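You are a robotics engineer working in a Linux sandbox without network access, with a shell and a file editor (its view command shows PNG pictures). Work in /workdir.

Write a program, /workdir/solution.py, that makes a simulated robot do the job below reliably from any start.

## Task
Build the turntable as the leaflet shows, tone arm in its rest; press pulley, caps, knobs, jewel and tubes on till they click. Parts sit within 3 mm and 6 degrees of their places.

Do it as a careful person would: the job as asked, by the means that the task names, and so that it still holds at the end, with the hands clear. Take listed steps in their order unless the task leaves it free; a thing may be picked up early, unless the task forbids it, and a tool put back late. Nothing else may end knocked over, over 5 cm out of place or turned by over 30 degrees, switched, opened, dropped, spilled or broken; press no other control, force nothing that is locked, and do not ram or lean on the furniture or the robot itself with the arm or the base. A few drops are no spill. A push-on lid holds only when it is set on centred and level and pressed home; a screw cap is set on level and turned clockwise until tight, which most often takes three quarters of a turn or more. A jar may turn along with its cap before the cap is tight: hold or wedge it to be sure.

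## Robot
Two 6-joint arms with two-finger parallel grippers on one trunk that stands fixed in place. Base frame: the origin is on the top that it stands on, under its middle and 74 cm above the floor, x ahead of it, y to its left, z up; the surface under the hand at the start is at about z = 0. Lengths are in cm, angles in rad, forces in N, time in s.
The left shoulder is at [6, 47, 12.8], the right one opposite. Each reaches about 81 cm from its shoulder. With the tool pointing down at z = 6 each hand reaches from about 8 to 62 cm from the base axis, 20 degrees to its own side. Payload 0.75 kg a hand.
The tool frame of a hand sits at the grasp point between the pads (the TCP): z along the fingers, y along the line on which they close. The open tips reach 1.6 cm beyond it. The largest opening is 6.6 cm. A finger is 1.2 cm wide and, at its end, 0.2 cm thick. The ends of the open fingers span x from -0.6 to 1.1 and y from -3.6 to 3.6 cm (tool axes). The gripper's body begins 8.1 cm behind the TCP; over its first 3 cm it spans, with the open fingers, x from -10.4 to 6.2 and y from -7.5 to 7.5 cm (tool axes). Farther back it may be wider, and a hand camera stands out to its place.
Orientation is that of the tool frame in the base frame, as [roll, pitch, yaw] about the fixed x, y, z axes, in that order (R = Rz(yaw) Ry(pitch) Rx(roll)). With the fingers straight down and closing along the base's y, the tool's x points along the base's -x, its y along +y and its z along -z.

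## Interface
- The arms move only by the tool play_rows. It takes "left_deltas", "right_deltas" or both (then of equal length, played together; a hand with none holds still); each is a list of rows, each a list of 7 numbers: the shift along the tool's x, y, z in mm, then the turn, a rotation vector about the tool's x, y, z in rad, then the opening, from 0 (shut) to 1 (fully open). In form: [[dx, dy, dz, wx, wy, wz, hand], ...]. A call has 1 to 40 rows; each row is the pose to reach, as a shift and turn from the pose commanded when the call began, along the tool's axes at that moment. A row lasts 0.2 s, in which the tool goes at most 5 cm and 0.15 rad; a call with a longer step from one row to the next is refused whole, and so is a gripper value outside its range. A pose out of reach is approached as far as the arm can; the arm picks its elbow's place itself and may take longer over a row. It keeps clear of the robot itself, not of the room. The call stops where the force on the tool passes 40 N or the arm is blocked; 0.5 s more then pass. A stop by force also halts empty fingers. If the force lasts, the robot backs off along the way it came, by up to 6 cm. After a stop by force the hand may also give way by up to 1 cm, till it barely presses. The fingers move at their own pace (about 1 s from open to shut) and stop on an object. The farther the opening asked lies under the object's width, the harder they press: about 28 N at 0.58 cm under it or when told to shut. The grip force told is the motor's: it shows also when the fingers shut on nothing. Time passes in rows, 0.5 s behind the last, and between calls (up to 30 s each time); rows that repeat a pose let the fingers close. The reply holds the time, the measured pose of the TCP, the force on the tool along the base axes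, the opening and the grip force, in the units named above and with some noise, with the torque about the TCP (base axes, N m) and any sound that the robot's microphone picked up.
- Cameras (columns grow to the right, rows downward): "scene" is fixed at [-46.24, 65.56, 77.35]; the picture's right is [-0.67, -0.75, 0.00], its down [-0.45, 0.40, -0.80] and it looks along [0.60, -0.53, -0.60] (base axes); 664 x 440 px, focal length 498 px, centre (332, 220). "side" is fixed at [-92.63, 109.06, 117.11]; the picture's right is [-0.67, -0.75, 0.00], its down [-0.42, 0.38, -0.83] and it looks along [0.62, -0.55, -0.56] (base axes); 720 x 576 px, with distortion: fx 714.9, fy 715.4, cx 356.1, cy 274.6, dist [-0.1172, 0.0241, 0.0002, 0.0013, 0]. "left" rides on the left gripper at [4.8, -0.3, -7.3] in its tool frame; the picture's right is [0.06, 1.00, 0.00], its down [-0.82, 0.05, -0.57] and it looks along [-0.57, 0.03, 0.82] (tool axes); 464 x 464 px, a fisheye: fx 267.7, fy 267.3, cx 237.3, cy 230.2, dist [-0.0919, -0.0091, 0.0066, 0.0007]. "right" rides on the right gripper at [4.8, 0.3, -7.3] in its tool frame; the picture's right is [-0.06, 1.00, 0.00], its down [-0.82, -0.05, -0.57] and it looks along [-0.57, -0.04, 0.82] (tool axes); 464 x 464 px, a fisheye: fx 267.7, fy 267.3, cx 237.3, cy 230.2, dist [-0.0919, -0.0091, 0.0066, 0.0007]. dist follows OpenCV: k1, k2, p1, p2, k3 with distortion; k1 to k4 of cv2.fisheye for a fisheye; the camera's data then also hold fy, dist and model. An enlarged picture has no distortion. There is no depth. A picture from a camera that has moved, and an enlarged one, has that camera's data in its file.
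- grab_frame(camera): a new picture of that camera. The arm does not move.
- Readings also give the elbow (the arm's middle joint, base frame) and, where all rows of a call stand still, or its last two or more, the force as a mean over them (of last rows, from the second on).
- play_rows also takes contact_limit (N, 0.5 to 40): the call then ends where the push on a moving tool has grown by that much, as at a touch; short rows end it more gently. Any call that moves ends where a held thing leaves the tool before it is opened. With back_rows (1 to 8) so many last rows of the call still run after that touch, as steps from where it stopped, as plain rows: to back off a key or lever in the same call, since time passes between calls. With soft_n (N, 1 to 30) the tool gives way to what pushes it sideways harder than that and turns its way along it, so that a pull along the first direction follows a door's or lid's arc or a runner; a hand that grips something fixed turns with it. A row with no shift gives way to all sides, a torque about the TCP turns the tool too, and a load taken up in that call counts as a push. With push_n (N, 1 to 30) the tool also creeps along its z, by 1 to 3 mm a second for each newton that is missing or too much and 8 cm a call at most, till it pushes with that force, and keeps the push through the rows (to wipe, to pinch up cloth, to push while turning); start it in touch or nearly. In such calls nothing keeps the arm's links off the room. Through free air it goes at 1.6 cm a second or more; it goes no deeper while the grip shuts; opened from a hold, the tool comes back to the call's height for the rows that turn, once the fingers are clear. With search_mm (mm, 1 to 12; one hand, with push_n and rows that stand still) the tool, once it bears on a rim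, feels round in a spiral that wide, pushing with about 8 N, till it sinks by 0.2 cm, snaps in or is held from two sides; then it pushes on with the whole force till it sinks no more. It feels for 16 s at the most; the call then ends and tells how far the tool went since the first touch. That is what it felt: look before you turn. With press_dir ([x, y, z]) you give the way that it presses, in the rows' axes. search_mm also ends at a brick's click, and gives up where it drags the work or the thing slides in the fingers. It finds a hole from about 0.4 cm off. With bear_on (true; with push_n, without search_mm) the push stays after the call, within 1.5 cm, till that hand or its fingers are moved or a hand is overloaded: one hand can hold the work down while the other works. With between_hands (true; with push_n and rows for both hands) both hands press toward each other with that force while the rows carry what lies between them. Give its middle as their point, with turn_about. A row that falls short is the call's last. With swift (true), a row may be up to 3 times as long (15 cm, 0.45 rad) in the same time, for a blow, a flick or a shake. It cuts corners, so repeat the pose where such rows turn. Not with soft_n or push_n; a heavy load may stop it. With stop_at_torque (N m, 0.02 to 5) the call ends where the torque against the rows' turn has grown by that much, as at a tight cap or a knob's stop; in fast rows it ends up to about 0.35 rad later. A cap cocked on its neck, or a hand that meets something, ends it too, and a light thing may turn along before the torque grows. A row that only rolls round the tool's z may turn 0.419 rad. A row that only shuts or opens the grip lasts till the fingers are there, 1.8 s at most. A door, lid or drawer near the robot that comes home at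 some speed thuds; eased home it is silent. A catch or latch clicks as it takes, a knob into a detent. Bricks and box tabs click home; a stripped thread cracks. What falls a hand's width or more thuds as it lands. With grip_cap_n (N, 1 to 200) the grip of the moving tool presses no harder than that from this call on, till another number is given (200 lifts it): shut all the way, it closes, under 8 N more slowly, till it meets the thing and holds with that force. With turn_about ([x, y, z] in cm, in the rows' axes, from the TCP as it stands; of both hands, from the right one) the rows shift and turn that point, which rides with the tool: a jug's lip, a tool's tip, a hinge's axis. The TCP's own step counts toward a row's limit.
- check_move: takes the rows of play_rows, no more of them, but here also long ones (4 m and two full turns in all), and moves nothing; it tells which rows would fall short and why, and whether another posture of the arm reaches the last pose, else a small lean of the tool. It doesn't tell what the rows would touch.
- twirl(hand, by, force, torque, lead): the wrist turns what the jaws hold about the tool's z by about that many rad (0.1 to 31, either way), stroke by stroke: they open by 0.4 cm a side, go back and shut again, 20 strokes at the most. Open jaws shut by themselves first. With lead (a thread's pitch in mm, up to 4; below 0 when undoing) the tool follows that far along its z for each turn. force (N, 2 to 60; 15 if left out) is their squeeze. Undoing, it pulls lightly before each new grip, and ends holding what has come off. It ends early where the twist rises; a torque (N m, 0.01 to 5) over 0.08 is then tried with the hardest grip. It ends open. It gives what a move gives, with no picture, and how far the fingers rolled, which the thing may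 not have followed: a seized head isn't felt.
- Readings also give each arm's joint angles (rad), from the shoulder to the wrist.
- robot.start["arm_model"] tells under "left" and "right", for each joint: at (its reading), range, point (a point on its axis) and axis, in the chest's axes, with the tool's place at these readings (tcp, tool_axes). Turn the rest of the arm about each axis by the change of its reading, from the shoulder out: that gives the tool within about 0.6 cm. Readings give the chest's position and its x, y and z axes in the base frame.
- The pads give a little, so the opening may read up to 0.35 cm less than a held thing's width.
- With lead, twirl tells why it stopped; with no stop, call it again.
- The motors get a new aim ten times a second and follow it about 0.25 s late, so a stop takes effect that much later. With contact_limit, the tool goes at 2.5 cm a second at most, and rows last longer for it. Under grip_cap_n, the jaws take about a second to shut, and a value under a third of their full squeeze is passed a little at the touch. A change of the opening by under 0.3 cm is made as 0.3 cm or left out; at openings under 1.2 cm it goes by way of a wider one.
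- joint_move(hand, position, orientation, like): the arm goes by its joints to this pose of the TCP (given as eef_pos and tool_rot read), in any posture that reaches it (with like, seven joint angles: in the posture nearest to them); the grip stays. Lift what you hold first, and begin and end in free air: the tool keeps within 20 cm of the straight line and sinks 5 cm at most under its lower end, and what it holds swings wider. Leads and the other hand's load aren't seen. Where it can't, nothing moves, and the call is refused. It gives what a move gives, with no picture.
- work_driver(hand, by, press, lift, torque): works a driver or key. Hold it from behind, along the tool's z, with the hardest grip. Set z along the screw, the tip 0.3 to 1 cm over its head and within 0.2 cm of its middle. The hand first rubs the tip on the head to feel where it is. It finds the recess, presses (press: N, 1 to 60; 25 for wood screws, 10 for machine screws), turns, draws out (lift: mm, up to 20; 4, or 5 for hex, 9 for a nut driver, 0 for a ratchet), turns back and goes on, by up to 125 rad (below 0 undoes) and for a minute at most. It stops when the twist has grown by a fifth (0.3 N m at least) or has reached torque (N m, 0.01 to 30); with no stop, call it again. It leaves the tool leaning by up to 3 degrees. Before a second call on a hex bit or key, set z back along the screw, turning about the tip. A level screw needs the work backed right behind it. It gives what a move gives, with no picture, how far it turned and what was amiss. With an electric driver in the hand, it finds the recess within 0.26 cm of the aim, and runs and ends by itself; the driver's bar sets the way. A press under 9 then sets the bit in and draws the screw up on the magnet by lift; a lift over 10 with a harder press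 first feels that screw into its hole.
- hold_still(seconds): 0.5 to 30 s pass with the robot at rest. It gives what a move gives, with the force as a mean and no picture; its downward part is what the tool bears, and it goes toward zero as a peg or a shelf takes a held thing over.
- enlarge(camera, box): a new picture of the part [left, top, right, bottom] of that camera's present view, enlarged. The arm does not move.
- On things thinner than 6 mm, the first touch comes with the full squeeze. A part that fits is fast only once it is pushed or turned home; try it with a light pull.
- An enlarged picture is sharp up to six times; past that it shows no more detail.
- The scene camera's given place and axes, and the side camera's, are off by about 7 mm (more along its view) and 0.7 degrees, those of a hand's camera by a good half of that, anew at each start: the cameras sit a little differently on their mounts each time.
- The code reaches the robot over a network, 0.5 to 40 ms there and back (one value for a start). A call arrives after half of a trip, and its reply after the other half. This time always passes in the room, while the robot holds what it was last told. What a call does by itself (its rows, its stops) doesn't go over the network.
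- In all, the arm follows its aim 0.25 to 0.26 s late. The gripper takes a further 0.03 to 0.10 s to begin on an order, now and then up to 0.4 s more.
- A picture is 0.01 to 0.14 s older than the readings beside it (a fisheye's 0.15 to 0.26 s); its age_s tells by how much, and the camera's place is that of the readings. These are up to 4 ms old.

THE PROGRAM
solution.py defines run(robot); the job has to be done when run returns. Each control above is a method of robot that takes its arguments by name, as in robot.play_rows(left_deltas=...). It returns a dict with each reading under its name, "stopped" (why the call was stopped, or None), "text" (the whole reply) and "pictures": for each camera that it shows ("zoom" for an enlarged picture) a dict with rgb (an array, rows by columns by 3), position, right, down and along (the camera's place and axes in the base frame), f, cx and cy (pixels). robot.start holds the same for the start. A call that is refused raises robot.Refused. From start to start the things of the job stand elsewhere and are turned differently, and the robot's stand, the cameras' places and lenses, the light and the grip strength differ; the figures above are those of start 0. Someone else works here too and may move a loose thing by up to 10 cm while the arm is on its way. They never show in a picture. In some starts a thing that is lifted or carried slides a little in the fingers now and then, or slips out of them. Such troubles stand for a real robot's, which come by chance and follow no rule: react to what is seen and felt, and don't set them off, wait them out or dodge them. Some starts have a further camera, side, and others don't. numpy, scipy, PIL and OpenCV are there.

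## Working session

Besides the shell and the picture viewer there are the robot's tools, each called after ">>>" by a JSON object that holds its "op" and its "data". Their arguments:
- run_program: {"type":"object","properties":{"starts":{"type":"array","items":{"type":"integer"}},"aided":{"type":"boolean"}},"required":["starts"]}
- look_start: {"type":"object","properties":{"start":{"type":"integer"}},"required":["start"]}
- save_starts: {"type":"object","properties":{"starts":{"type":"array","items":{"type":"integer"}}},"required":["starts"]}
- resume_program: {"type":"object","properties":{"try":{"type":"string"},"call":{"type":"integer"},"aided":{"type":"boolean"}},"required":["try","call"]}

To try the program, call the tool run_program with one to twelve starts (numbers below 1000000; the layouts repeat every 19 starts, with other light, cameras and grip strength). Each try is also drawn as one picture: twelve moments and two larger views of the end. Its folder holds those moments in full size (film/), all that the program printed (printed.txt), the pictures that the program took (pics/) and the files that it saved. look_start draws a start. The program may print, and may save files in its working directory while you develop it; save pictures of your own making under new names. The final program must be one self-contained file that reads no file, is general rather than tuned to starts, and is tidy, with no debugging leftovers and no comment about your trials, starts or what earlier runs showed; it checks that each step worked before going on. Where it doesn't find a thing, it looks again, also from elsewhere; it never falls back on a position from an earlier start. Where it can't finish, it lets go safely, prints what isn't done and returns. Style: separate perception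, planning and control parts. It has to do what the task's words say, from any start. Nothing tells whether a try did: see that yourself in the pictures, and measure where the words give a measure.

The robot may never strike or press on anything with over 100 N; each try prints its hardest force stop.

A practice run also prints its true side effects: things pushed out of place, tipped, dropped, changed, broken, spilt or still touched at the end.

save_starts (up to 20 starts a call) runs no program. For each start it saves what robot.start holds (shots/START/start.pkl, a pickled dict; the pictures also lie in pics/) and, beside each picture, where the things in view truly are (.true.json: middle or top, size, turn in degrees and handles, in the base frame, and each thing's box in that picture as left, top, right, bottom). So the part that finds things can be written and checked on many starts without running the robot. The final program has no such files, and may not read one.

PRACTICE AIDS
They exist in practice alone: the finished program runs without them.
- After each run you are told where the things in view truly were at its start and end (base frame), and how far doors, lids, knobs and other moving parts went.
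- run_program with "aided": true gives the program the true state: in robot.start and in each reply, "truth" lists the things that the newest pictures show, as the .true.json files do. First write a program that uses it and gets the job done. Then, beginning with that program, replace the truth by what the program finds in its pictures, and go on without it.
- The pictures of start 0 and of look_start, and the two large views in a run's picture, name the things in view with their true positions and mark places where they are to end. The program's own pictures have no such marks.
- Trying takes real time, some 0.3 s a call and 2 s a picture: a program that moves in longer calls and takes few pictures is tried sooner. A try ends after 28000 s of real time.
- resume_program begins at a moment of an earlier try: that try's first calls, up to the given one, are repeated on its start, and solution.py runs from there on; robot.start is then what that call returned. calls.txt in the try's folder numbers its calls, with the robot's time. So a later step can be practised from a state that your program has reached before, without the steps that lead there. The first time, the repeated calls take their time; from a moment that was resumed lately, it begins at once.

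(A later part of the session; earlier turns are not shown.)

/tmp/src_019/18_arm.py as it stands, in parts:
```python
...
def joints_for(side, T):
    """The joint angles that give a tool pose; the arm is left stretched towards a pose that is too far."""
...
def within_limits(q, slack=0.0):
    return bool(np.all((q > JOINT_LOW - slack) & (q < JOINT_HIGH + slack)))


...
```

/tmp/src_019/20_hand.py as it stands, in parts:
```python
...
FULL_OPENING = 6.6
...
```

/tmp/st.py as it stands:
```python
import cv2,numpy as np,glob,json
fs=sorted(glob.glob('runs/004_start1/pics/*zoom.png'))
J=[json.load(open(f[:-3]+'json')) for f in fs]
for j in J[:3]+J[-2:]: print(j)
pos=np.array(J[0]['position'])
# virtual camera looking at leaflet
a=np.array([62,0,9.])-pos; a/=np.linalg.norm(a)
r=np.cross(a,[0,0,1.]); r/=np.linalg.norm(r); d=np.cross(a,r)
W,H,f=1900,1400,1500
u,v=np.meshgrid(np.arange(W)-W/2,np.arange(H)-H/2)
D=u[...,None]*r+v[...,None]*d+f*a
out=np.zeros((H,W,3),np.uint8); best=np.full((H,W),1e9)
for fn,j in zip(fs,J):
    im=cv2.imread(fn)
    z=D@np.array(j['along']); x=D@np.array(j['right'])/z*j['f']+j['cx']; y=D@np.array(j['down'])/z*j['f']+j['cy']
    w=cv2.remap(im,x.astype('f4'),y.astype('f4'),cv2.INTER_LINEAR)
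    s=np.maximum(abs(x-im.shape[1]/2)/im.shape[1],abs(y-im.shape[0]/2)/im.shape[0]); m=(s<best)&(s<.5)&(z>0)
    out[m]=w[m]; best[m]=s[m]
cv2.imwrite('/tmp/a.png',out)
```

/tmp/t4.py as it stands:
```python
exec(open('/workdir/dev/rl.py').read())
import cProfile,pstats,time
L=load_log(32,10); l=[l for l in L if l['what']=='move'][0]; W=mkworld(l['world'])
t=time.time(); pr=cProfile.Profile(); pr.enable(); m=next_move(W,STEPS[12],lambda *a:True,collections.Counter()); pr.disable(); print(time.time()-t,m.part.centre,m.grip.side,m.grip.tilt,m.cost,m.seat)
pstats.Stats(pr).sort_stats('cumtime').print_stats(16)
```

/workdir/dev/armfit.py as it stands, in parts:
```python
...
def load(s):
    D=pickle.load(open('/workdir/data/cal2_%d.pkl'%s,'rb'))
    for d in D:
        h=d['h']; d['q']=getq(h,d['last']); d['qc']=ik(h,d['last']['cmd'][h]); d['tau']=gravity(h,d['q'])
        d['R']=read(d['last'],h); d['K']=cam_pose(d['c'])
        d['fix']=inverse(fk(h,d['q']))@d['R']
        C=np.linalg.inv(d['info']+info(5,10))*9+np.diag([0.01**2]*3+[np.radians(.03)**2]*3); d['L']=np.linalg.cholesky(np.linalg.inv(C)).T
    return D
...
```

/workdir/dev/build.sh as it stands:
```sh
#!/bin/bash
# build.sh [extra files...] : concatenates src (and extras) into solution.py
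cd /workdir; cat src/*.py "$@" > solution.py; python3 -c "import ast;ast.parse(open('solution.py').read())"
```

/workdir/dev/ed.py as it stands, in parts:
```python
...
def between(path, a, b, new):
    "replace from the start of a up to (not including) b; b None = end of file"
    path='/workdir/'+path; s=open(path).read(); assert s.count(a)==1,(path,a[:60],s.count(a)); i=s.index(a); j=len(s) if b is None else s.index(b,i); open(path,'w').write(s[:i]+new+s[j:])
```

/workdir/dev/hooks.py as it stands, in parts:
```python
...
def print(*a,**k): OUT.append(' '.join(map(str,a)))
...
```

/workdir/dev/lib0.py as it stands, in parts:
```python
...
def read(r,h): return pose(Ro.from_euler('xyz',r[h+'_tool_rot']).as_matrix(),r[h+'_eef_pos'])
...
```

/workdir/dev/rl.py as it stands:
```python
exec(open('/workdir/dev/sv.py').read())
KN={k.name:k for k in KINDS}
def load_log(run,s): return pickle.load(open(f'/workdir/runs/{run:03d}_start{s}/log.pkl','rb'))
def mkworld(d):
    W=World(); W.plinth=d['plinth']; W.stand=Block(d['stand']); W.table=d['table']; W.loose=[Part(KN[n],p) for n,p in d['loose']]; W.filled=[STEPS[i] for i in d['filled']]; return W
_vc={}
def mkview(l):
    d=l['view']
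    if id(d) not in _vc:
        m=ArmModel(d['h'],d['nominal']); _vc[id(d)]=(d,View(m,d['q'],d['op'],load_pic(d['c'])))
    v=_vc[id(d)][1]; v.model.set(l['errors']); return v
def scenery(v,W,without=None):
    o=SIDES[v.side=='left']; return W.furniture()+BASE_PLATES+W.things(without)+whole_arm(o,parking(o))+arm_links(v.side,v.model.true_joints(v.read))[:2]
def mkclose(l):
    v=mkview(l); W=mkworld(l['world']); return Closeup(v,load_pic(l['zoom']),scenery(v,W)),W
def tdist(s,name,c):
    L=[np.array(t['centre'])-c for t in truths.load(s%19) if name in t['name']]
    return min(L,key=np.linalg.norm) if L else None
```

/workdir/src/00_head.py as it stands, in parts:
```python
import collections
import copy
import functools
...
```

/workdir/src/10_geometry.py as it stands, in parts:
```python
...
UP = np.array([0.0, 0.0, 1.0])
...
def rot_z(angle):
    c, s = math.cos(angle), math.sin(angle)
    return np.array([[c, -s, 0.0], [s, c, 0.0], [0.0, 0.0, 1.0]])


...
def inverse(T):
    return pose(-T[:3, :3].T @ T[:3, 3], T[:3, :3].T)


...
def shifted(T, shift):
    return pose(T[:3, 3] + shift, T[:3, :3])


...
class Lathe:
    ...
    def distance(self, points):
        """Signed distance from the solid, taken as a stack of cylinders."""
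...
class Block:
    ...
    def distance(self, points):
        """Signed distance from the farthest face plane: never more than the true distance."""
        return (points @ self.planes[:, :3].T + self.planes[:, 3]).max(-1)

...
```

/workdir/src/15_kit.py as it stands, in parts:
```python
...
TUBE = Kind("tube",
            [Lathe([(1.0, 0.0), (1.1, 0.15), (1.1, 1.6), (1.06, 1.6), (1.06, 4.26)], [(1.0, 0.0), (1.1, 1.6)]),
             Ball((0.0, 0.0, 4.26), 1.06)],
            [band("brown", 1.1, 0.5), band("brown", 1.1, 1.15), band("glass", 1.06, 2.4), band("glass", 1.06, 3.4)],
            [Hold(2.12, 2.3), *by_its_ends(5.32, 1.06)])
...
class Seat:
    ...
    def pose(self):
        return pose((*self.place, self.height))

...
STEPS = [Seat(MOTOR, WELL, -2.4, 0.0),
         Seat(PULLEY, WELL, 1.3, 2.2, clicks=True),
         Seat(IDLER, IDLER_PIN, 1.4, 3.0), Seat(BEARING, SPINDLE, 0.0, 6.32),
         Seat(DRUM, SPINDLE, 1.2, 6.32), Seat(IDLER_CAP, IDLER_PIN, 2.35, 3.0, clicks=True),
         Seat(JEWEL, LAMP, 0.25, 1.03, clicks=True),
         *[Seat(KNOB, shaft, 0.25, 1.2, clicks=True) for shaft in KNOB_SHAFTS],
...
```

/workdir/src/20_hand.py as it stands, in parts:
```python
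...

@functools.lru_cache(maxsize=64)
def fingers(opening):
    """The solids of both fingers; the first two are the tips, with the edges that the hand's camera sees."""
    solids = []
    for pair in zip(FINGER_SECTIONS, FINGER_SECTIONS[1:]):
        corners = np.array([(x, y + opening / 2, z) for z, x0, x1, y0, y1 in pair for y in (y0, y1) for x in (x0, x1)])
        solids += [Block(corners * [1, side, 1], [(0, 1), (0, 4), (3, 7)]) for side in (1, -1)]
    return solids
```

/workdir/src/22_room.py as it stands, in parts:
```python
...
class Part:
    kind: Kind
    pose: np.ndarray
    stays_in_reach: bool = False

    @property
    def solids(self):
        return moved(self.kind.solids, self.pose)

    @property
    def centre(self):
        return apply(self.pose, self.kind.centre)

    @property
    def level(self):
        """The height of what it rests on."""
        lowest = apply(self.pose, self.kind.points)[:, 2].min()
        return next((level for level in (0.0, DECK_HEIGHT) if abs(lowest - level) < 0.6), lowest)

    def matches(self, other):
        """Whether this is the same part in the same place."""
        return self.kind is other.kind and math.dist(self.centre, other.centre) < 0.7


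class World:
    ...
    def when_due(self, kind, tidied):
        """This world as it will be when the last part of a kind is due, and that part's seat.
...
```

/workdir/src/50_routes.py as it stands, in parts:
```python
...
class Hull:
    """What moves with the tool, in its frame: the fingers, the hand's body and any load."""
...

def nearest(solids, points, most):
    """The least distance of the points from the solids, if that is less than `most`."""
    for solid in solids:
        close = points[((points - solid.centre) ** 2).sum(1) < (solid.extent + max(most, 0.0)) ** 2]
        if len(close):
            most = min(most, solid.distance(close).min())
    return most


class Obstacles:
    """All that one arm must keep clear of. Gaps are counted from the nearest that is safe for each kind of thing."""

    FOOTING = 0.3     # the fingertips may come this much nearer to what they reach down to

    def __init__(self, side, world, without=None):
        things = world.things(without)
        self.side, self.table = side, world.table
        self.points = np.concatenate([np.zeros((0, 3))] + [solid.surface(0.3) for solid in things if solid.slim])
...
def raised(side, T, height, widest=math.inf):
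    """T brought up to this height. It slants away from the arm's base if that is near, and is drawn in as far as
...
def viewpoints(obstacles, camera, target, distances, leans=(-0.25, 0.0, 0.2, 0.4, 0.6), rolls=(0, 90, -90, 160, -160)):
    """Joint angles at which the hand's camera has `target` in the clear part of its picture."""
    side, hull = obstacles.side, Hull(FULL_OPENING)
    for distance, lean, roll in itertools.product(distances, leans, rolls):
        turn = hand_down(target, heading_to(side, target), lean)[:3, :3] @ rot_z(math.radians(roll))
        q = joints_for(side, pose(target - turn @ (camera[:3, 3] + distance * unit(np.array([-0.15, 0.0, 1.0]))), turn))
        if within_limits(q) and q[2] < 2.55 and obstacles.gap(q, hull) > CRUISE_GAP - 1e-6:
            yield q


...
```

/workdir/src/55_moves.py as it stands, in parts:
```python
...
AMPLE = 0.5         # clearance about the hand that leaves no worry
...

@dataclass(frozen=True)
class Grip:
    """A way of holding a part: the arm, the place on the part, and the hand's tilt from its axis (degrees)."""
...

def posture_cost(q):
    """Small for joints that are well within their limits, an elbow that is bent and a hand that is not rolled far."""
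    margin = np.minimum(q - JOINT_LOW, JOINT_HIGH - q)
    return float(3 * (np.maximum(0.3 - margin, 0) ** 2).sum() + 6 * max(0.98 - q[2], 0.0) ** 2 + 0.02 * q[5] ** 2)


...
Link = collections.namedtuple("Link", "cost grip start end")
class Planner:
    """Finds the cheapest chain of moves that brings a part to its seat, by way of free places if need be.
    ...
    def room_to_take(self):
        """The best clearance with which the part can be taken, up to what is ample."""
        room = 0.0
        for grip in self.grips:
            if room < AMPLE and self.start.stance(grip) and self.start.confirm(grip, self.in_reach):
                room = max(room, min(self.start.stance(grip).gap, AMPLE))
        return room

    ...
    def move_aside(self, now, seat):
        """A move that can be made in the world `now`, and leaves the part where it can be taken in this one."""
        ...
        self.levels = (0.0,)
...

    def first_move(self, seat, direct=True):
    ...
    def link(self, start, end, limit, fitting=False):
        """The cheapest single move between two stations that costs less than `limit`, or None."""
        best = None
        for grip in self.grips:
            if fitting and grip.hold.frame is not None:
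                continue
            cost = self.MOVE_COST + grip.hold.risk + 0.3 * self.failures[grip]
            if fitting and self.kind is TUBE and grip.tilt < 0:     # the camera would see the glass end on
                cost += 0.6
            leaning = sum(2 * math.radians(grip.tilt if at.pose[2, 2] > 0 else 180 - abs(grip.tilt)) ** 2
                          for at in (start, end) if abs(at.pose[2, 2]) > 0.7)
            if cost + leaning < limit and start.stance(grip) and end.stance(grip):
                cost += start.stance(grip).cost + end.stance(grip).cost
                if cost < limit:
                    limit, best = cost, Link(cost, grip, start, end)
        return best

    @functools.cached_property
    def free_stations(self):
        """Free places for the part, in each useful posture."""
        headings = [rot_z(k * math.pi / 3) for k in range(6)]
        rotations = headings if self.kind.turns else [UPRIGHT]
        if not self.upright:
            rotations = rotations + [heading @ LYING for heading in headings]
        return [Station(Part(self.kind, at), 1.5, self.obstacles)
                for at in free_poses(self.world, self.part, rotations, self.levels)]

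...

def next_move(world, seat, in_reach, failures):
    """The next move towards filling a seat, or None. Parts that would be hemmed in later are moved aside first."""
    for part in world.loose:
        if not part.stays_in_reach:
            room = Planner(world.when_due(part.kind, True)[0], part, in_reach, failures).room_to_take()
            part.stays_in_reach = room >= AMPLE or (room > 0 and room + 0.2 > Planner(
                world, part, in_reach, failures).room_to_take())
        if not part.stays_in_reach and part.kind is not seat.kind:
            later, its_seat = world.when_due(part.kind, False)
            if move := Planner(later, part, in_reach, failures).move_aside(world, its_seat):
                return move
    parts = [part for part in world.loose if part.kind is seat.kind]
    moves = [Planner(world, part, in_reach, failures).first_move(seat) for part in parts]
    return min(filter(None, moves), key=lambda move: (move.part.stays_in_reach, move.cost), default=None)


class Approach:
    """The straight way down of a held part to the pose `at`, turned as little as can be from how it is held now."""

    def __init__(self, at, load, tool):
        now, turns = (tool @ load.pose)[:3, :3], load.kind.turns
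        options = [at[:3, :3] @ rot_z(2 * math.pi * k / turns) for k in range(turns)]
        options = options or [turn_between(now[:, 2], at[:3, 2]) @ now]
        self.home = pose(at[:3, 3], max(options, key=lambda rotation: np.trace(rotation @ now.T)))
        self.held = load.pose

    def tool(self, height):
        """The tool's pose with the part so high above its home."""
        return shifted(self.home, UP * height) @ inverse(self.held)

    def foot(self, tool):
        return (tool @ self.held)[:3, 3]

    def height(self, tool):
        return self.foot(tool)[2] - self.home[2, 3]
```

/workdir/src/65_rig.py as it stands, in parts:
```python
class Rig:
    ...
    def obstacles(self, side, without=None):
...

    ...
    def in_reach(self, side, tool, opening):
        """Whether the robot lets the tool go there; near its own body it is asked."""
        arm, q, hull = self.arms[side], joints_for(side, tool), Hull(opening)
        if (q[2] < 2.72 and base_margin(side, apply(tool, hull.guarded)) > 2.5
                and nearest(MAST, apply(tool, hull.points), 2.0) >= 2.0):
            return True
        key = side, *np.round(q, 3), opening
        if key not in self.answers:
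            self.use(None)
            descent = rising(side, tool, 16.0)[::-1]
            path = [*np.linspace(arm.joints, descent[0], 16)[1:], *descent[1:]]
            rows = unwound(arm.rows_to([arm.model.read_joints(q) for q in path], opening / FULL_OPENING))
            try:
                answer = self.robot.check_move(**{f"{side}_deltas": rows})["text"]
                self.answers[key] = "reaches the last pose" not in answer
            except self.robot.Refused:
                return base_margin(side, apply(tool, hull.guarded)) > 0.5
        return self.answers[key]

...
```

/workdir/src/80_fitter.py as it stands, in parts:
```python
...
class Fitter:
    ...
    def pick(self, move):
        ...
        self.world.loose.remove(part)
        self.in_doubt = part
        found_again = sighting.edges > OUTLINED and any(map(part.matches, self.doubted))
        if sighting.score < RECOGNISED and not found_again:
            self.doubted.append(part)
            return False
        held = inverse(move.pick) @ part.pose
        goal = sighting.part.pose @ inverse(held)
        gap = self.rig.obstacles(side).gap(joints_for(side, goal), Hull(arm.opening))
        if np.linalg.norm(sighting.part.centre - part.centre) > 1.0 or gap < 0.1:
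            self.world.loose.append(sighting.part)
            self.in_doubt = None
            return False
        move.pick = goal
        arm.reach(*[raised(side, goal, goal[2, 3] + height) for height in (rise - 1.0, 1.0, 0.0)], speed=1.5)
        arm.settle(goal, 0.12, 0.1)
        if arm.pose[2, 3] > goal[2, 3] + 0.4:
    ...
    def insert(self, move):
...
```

```bash
cd /workdir && cat > /tmp/e4.py <<'EOF'
import sys; sys.path.insert(0,'/workdir/dev'); from ed import *
between('src/55_moves.py','@dataclass\nclass Stance','def posture_cost','''@dataclass(order=True)
class Stance:
    """The tool's pose for a grip on a part that rests somewhere, and how awkward that is."""
    cost: float
    tool: np.ndarray = field(compare=False)
    gap: float = field(default=None, compare=False)      # measured only when needed; a small one adds to the cost
    confirmed: bool = field(default=False, compare=False)


class Station:
    """A pose in which a part rests, to be taken from or brought to. `rise` is the straight way above it."""

    def __init__(self, part, rise, obstacles):
        self.kind, self.pose, self.rise, self.obstacles = part.kind, part.pose, rise, obstacles
        self._stances = {}

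    def stances(self, grip):
        """The stances for a grip that have not been ruled out, the cheapest first."""
        if grip not in self._stances:
            self._stances[grip] = sorted(self.find_stances(grip))
        return self._stances[grip]

    def least_cost(self, grip):
        return min((stance.cost for stance in self.stances(grip)), default=math.inf)

    def stance(self, grip):
        """The best stance for this grip that has room, or None."""
        stances = self.stances(grip)
        while stances and stances[0].gap is None:
            first = stances.pop(0)
            first.gap = self.clearance(grip, first.tool)
            if first.gap > 0.2:
                first.cost += 1.5 * (1.0 - first.gap) ** 3
                bisect.insort(stances, first)
        return stances[0] if stances else None

    def confirm(self, grip, in_reach):
        """Strikes off the best stances for a grip till the robot allows one. Returns whether the first stands."""
        first = self.stance(grip)
        while (stance := self.stance(grip)) and not stance.confirmed:
            stance.confirmed = in_reach(grip.side, stance.tool, grip.opening)
            if not stance.confirmed:
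                self.stances(grip).pop(0)
        return first is not None and first.confirmed

    def find_stances(self, grip):
        count, held = self.kind.turns or 24, grip.tool(self.kind)
        for turn in np.arange(count) * 2 * math.pi / count:
            tool = self.pose @ pose(rotation=rot_z(turn)) @ held
            if abs(tool[2, 1]) < 0.28 and tool[2, 2] < -0.5 and within_limits(q := joints_for(grip.side, tool)):
                above = joints_for(grip.side, shifted(tool, UP * self.rise))
                if within_limits(above) and np.abs(q - above).max() < 1.0:
                    yield Stance(posture_cost(q) + 2 * math.acos(min(1.0, -tool[2, 2])) ** 2 + 10 * tool[2, 1] ** 2, tool)

    def clearance(self, grip, tool):
        """The least gap about the hand on its way down to this pose, up to 1 cm."""
        gap, hull = 1.0, bare_hull(grip.opening)
        for height in (0.0, 1.5, 3.5, 6.0, 9.0):
            if gap > 0.2:
                q = joints_for(grip.side, raised(grip.side, tool, tool[2, 3] + height))
                gap = self.obstacles[grip.side].gap(q, hull, gap)
        return gap


''')
between('src/55_moves.py','        best = None\n        for grip in self.grips:','    @functools.cached_property\n    def free_stations','''        best, hopes = None, []
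        for grip in self.grips:
            cost = self.MOVE_COST + grip.hold.risk + 0.3 * self.failures[grip]
            if fitting and self.kind is TUBE and grip.tilt < 0:     # the camera would see the glass end on
                cost += 0.6
            if not (fitting and grip.hold.frame is not None) and cost + start.least_cost(grip) < limit:
                hopes.append((cost + start.least_cost(grip) + end.least_cost(grip), cost, grip))
        for hope, cost, grip in sorted(hopes, key=lambda entry: entry[0]):
            if hope < limit and start.stance(grip) and end.stance(grip):
                cost += start.stance(grip).cost + end.stance(grip).cost
                if cost < limit:
                    limit, best = cost, Link(cost, grip, start, end)
        return best

''')
between('src/55_moves.py','def next_move(','class Approach','''def next_move(world, seat, in_reach, failures):
    """The next move towards filling a seat, or None. Parts that lie on the turntable, or would be hemmed in later,
    are dealt with first."""
    for part in world.loose:
        if part.level == 0.0 and not part.can_wait:
            room = Planner(world.when_due(part.kind, True)[0], part, in_reach, failures).room_to_take()
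            part.can_wait = room >= AMPLE or (room > 0 and room + 0.2 > Planner(
                world, part, in_reach, failures).room_to_take())
        if not part.can_wait and part.kind is not seat.kind:
            later, its_seat = world.when_due(part.kind, False)
            if move := Planner(later, part, in_reach, failures).move_aside(world, its_seat):
                return move
    for can_wait in (False, True):
        parts = [part for part in world.loose if part.kind is seat.kind and part.can_wait == can_wait]
        if moves := list(filter(None, (Planner(world, part, in_reach, failures).first_move(seat) for part in parts))):
            return min(moves, key=lambda move: move.cost)
    return None


''')
sub('src/22_room.py','    stays_in_reach: bool = False\n','    can_wait: bool = False      # it is in the way of nothing, and will still be in reach when it is due\n')
sub('src/00_head.py','import collections\n','import bisect\nimport collections\n')
between('src/50_routes.py','def nearest(','class Obstacles','''@functools.lru_cache(maxsize=64)
def bare_hull(opening):
    return Hull(opening)


def nearest(solids, points, most):
    """The least distance of the points from the solids, if that is less than `most`."""
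    centres = np.array([solid.centre for solid in solids])
    reaches = np.array([solid.extent for solid in solids]) + max(most, 0.0)
    close = np.square(points) @ np.ones(3) - 2 * centres @ points.T < (reaches ** 2 - np.square(centres).sum(1))[:, None]
    return min([most] + [solids[i].distance(points[close[i]]).min() for i in np.flatnonzero(close.any(1))])


''')
sub('src/50_routes.py','obstacles.side, Hull(FULL_OPENING)','obstacles.side, bare_hull(FULL_OPENING)')
sub('src/65_rig.py','joints_for(side, tool), Hull(opening)','joints_for(side, tool), bare_hull(opening)')
sub('src/80_fitter.py','Hull(arm.opening))','bare_hull(arm.opening))')
EOF
python3 /tmp/e4.py; python3 /tmp/t4.py | cut -c1-150 | grep -v "^$"
```

```text
2.852372884750366 [40.559 -1.68   5.625] left 58 4.650492419688273 Seat(kind=Kind(name='tube', solids=[<__main__.Lathe object at 0x7f843fb8d9f0>, <__m
       [ 1.045,  0.359,  0.505],
       [ 0.872,  0.679,  0.505],
       [ 0.604,  0.925,  0.505],
       [ 0.271,  1.071,  0.505],
       [-0.091,  1.101,  0.505],
       [-0.444,  1.012,  0.505],
       [-0.748,  0.813,  0.505],
       [-0.972,  0.526,  0.505],
       [-1.09 ,  0.182,  0.505],
       [-1.09 , -0.182,  0.505],
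       [-0.972, -0.526,  0.505],
       [-0.748, -0.813,  0.505],
       [-0.444, -1.012,  0.505],
       [-0.091, -1.101,  0.505],
       [ 0.271, -1.071,  0.505],
       [ 0.604, -0.925,  0.505],
       [ 0.872, -0.679,  0.505],
       [ 1.045, -0.359,  0.505]])), ('brown', array([[ 1.105,  0.   ,  1.155],
       [ 1.045,  0.359,  1.155],
       [ 0.872,  0.679,  1.155],
       [ 0.604,  0.925,  1.155],
       [ 0.271,  1.071,  1.155],
       [-0.091,  1.101,  1.155],
       [-0.444,  1.012,  1.155],
       [-0.748,  0.813,  1.155],
       [-0.972,  0.526,  1.155],
       [-1.09 ,  0.182,  1.155],
       [-1.09 , -0.182,  1.155],
       [-0.972, -0.526,  1.155],
       [-0.748, -0.813,  1.155],
       [-0.444, -1.012,  1.155],
       [-0.091, -1.101,  1.155],
       [ 0.271, -1.071,  1.155],
       [ 0.604, -0.925,  1.155],
       [ 0.872, -0.679,  1.155],
       [ 1.045, -0.359,  1.155]])), ('glass', array([[ 1.065,  0.   ,  2.405],
       [ 1.007,  0.346,  2.405],
       [ 0.84 ,  0.654,  2.405],
       [ 0.582,  0.892,  2.405],
       [ 0.261,  1.032,  2.405],
       [-0.088,  1.061,  2.405],
       [-0.428,  0.975,  2.405],
       [-0.721,  0.784,  2.405],
       [-0.937,  0.507,  2.405],
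       [-1.05 ,  0.175,  2.405],
       [-1.05 , -0.175,  2.405],
       [-0.937, -0.507,  2.405],
       [-0.721, -0.784,  2.405],
       [-0.428, -0.975,  2.405],
       [-0.088, -1.061,  2.405],
       [ 0.261, -1.032,  2.405],
       [ 0.582, -0.892,  2.405],
       [ 0.84 , -0.654,  2.405],
       [ 1.007, -0.346,  2.405]])), ('glass', array([[ 1.065,  0.   ,  3.405],
       [ 1.007,  0.346,  3.405],
       [ 0.84 ,  0.654,  3.405],
       [ 0.582,  0.892,  3.405],
       [ 0.261,  1.032,  3.405],
       [-0.088,  1.061,  3.405],
       [-0.428,  0.975,  3.405],
       [-0.721,  0.784,  3.405],
       [-0.937,  0.507,  3.405],
       [-1.05 ,  0.175,  3.405],
       [-1.05 , -0.175,  3.405],
       [-0.937, -0.507,  3.405],
       [-0.721, -0.784,  3.405],
       [-0.428, -0.975,  3.405],
       [-0.088, -1.061,  3.405],
       [ 0.261, -1.032,  3.405],
       [ 0.582, -0.892,  3.405],
       [ 0.84 , -0.654,  3.405],
       [ 1.007, -0.346,  3.405]]))], holds=[Hold(width=2.12, height=2.3, spin=0, frame=None, risk=0.0, endwise=False), Hold(width=5.32, height=0.55, s
       [ 0.  ,  0.  , -1.  ,  1.06],
       [ 0.  ,  1.  ,  0.  ,  2.66],
       [ 0.  ,  0.  ,  0.  ,  1.  ]]), risk=1.5, endwise=True), Hold(width=5.32, height=0.55, spin=22, frame=array([[ 1.   ,  0.   ,  0.   ,  0.293],
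       [ 0.   ,  0.   , -1.   ,  1.06 ],
       [ 0.   ,  1.   ,  0.   ,  2.66 ],
       [ 0.   ,  0.   ,  0.   ,  1.   ]]), risk=2.3, endwise=True), Hold(width=5.32, height=0.55, spin=-22, frame=array([[ 1.   ,  0.   ,  0.   , -0.2
       [ 0.   ,  0.   , -1.   ,  1.06 ],
       [ 0.   ,  1.   ,  0.   ,  2.66 ],
       [ 0.   ,  0.   ,  0.   ,  1.   ]]), risk=2.3, endwise=True), Hold(width=5.32, height=0.55, spin=180, frame=array([[ 1.  ,  0.  ,  0.  ,  0.  ],
       [ 0.  ,  0.  , -1.  ,  1.06],
       [ 0.  ,  1.  ,  0.  ,  2.66],
       [ 0.  ,  0.  ,  0.  ,  1.  ]]), risk=1.5, endwise=True), Hold(width=5.32, height=0.55, spin=202, frame=array([[ 1.   ,  0.   ,  0.   ,  0.293],
       [ 0.   ,  0.   , -1.   ,  1.06 ],
       [ 0.   ,  1.   ,  0.   ,  2.66 ],
       [ 0.   ,  0.   ,  0.   ,  1.   ]]), risk=2.3, endwise=True), Hold(width=5.32, height=0.55, spin=158, frame=array([[ 1.   ,  0.   ,  0.   , -0.2
       [ 0.   ,  0.   , -1.   ,  1.06 ],
       [ 0.   ,  1.   ,  0.   ,  2.66 ],
       [ 0.   ,  0.   ,  0.   ,  1.   ]]), risk=2.3, endwise=True)], turns=0), place=(13.8, 4.6), height=0.0, mouth=0.7, clicks=True)
         3828758 function calls (3828750 primitive calls) in 2.850 seconds
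   Ordered by: cumulative time
   List reduced from 254 to 16 due to restriction <16>
   ncalls  tottime  percall  cumtime  percall filename:lineno(function)
        1    0.001    0.001    2.852    2.852 /workdir/src/55_moves.py:244(next_move)
        2    0.003    0.002    2.378    1.189 /workdir/src/55_moves.py:258(<genexpr>)
        1    0.000    0.000    2.346    2.346 /workdir/src/55_moves.py:170(first_move)
        1    0.001    0.001    2.345    2.345 /workdir/src/55_moves.py:179(cheapest_chain)
      118    0.016    0.000    2.219    0.019 /workdir/src/55_moves.py:194(link)
    19414    0.009    0.000    1.669    0.000 /workdir/src/55_moves.py:66(least_cost)
    19792    0.011    0.000    1.660    0.000 /workdir/src/55_moves.py:60(stances)
     8970    0.009    0.000    1.638    0.000 {built-in method builtins.sorted}
    17803    0.373    0.000    1.627    0.000 /workdir/src/55_moves.py:89(find_stances)
      378    0.001    0.000    0.788    0.002 /workdir/src/55_moves.py:69(stance)
      230    0.004    0.000    0.771    0.003 /workdir/src/55_moves.py:98(clearance)
      934    0.074    0.000    0.662    0.001 /workdir/src/50_routes.py:52(gap)
    34136    0.245    0.000    0.414    0.000 /workdir/src/18_arm.py:32(joints_for)
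    87197    0.357    0.000    0.357    0.000 {method 'reduce' of 'numpy.ufunc' objects}
   166550    0.137    0.000    0.355    0.000 /workdir/src/10_geometry.py:26(pose)
    19105    0.006    0.000    0.297    0.000 {method 'max' of 'numpy.ndarray' objects}
```

```bash
cd /workdir && cat > /tmp/e5.py <<'EOF'
import sys; sys.path.insert(0,'/workdir/dev'); from ed import *
between('src/55_moves.py','def next_move(','class Approach','''def next_move(world, seat, in_reach, failures):
    """The next move towards filling a seat, or None. Parts that lie on the turntable, would be hemmed in later,
    or hem in the part that is due, are moved aside first."""
    def planner(part, at=world):
        return Planner(at, part, in_reach, failures)

    def first_aside(parts):
        for part in parts:
            later, its_seat = world.when_due(part.kind, False)
            if part.kind is not seat.kind and (move := planner(part, later).move_aside(world, its_seat)):
                return move
        return None

    def best_move(parts):
        moves = filter(None, (planner(part).first_move(seat) for part in parts if part.kind is seat.kind))
        return min(moves, key=lambda move: move.cost, default=None)

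    for part in world.loose:
        if part.level == 0.0 and not part.can_wait:
            room = planner(part, world.when_due(part.kind, True)[0]).room_to_take()
            part.can_wait = room >= AMPLE or (room > 0 and room + 0.2 > planner(part).room_to_take())
    urgent = [part for part in world.loose if not part.can_wait]
    beside = (part for part in world.loose for due in world.loose
              if due.kind is seat.kind and math.dist(part.centre, due.centre) < part.kind.extent + 7.0)
    return first_aside(urgent) or best_move(urgent) or best_move(world.loose) or first_aside(beside)


''')
EOF
python3 /tmp/e5.py; cat > /tmp/t5.py <<'EOF'
import sys; k=int(sys.argv[1]); sys.argv=sys.argv[:1]
exec(open('/workdir/dev/plantest.py').read())
WW=pickle.load(open('data/worlds.pkl','rb'))
for s in sorted(WW)[k::2]:
    W=mkworld(WW[s]); t=time.time(); n=0; out=[]
    for seat in STEPS:
        for _ in range(8):
            m=next_move(W,seat,lambda *a:True,collections.Counter())
            if not m: out.append('NONE '+seat.kind.name); break
            n+=1; W.loose.remove(m.part)
            if m.seat: break
            out.append(('' if m.part.kind is seat.kind else '*')+m.part.kind.name[:7]+('E' if m.grip.hold.endwise else ''))
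            W.loose.append(Part(m.part.kind,m.place@inverse(m.pick)@m.part.pose))
        W.filled.append(seat)
    print(s,n,f'{time.time()-t:.0f}s',*out,flush=True)
EOF
export OMP_NUM_THREADS=1; python3 /tmp/t5.py 0 > /tmp/p0.txt 2>&1 & python3 /tmp/t5.py 1 > /tmp/p1.txt 2>&1; wait; cat /tmp/p0.txt /tmp/p1.txt | sort -n
```

```text
0 27 24s lamp je knob tube tube arm res arm pil tone ar
1 21 9s motor p
2 22 15s tube tube
3 26 15s motor p idler c capacit tube spindle counter
4 25 14s motor p idler c capacit tube tone ar
5 22 12s knob tube
6 24 16s motor p knob tube tone ar
7 26 20s *tone ar idler c knob capacit tube spindle
8 20 10s
9 22 17s capacit tube NONE arm rest tone ar
10 24 21s motor p knob capacit tube
11 24 20s *tone ar motor p idler c spindle
12 25 23s idler c knob capacit tube spindle
13 22 7s knob knob
14 23 15s motor p tube tube
15 23 12s motor thrust  platter
16 20 11s tube NONE arm rest
17 23 17s motor p knob spindle
18 26 28s motor p idler c knob tube tube spindle
```

```bash
cd /workdir && dev/build.sh dev/hooks.py && cat dev/st.py
```

```text
import re,sys,glob,ast,numpy as np,collections
runs=sys.argv[1:]; rows=[]; after=collections.defaultdict(list); hov=collections.defaultdict(list); held=collections.defaultdict(list)
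for r in runs:
  for f in sorted(glob.glob(f'/workdir/runs/{r}_start*/dev.txt')):
    for line in open(f):
        m=re.match(r'(\d+) (.*) call',line)
        if m: name=m[2]
        if line.startswith(' move'): mv=' '.join(line.split()[1:4])
        if line.startswith(' down'):
            a,b,c=[ast.literal_eval(x) for x in re.findall(r'\[.*?\]',line)]; rows.append((f.split('/')[-2],name,mv,a,b,c))
        if line.startswith(' after'):
            a,b=[ast.literal_eval(x) for x in re.findall(r'\[.*?\]',line)[:2]]; after[name].append((float(line.split()[1]),a[2],np.hypot(*b[:2])))
        if line.startswith(' hover'): hov[name].append(float(line.split()[1]))
        if line.startswith(' held'): held[name].append(float(line.split()[1]))
e=np.array([np.hypot(*r[3][:2]) for r in rows]); print('n',len(e),'start miss pct',np.percentile(e,[50,90,97,100]).round(2),'end',np.percentile([np.hypot(*r[5]) for r in rows],[50,90,97,100]).round(2))
for r in rows:
    h=[r[3][2]]+r[4]
    if any(a-b<0.2 for a,b in zip(h,h[1:])) or np.hypot(*r[5])>0.3: print(*r)
for k,v in after.items():
    v=np.array(v); print(k.ljust(14),'after',np.sort(v[:,0])[:4],'dz',np.sort(v[:,1])[[0,-2,-1]],'tilt',np.sort(v[:,2])[-2:].round(),'hover',np.sort(hov[k])[:3],'held',np.sort(held[k])[:3])
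```

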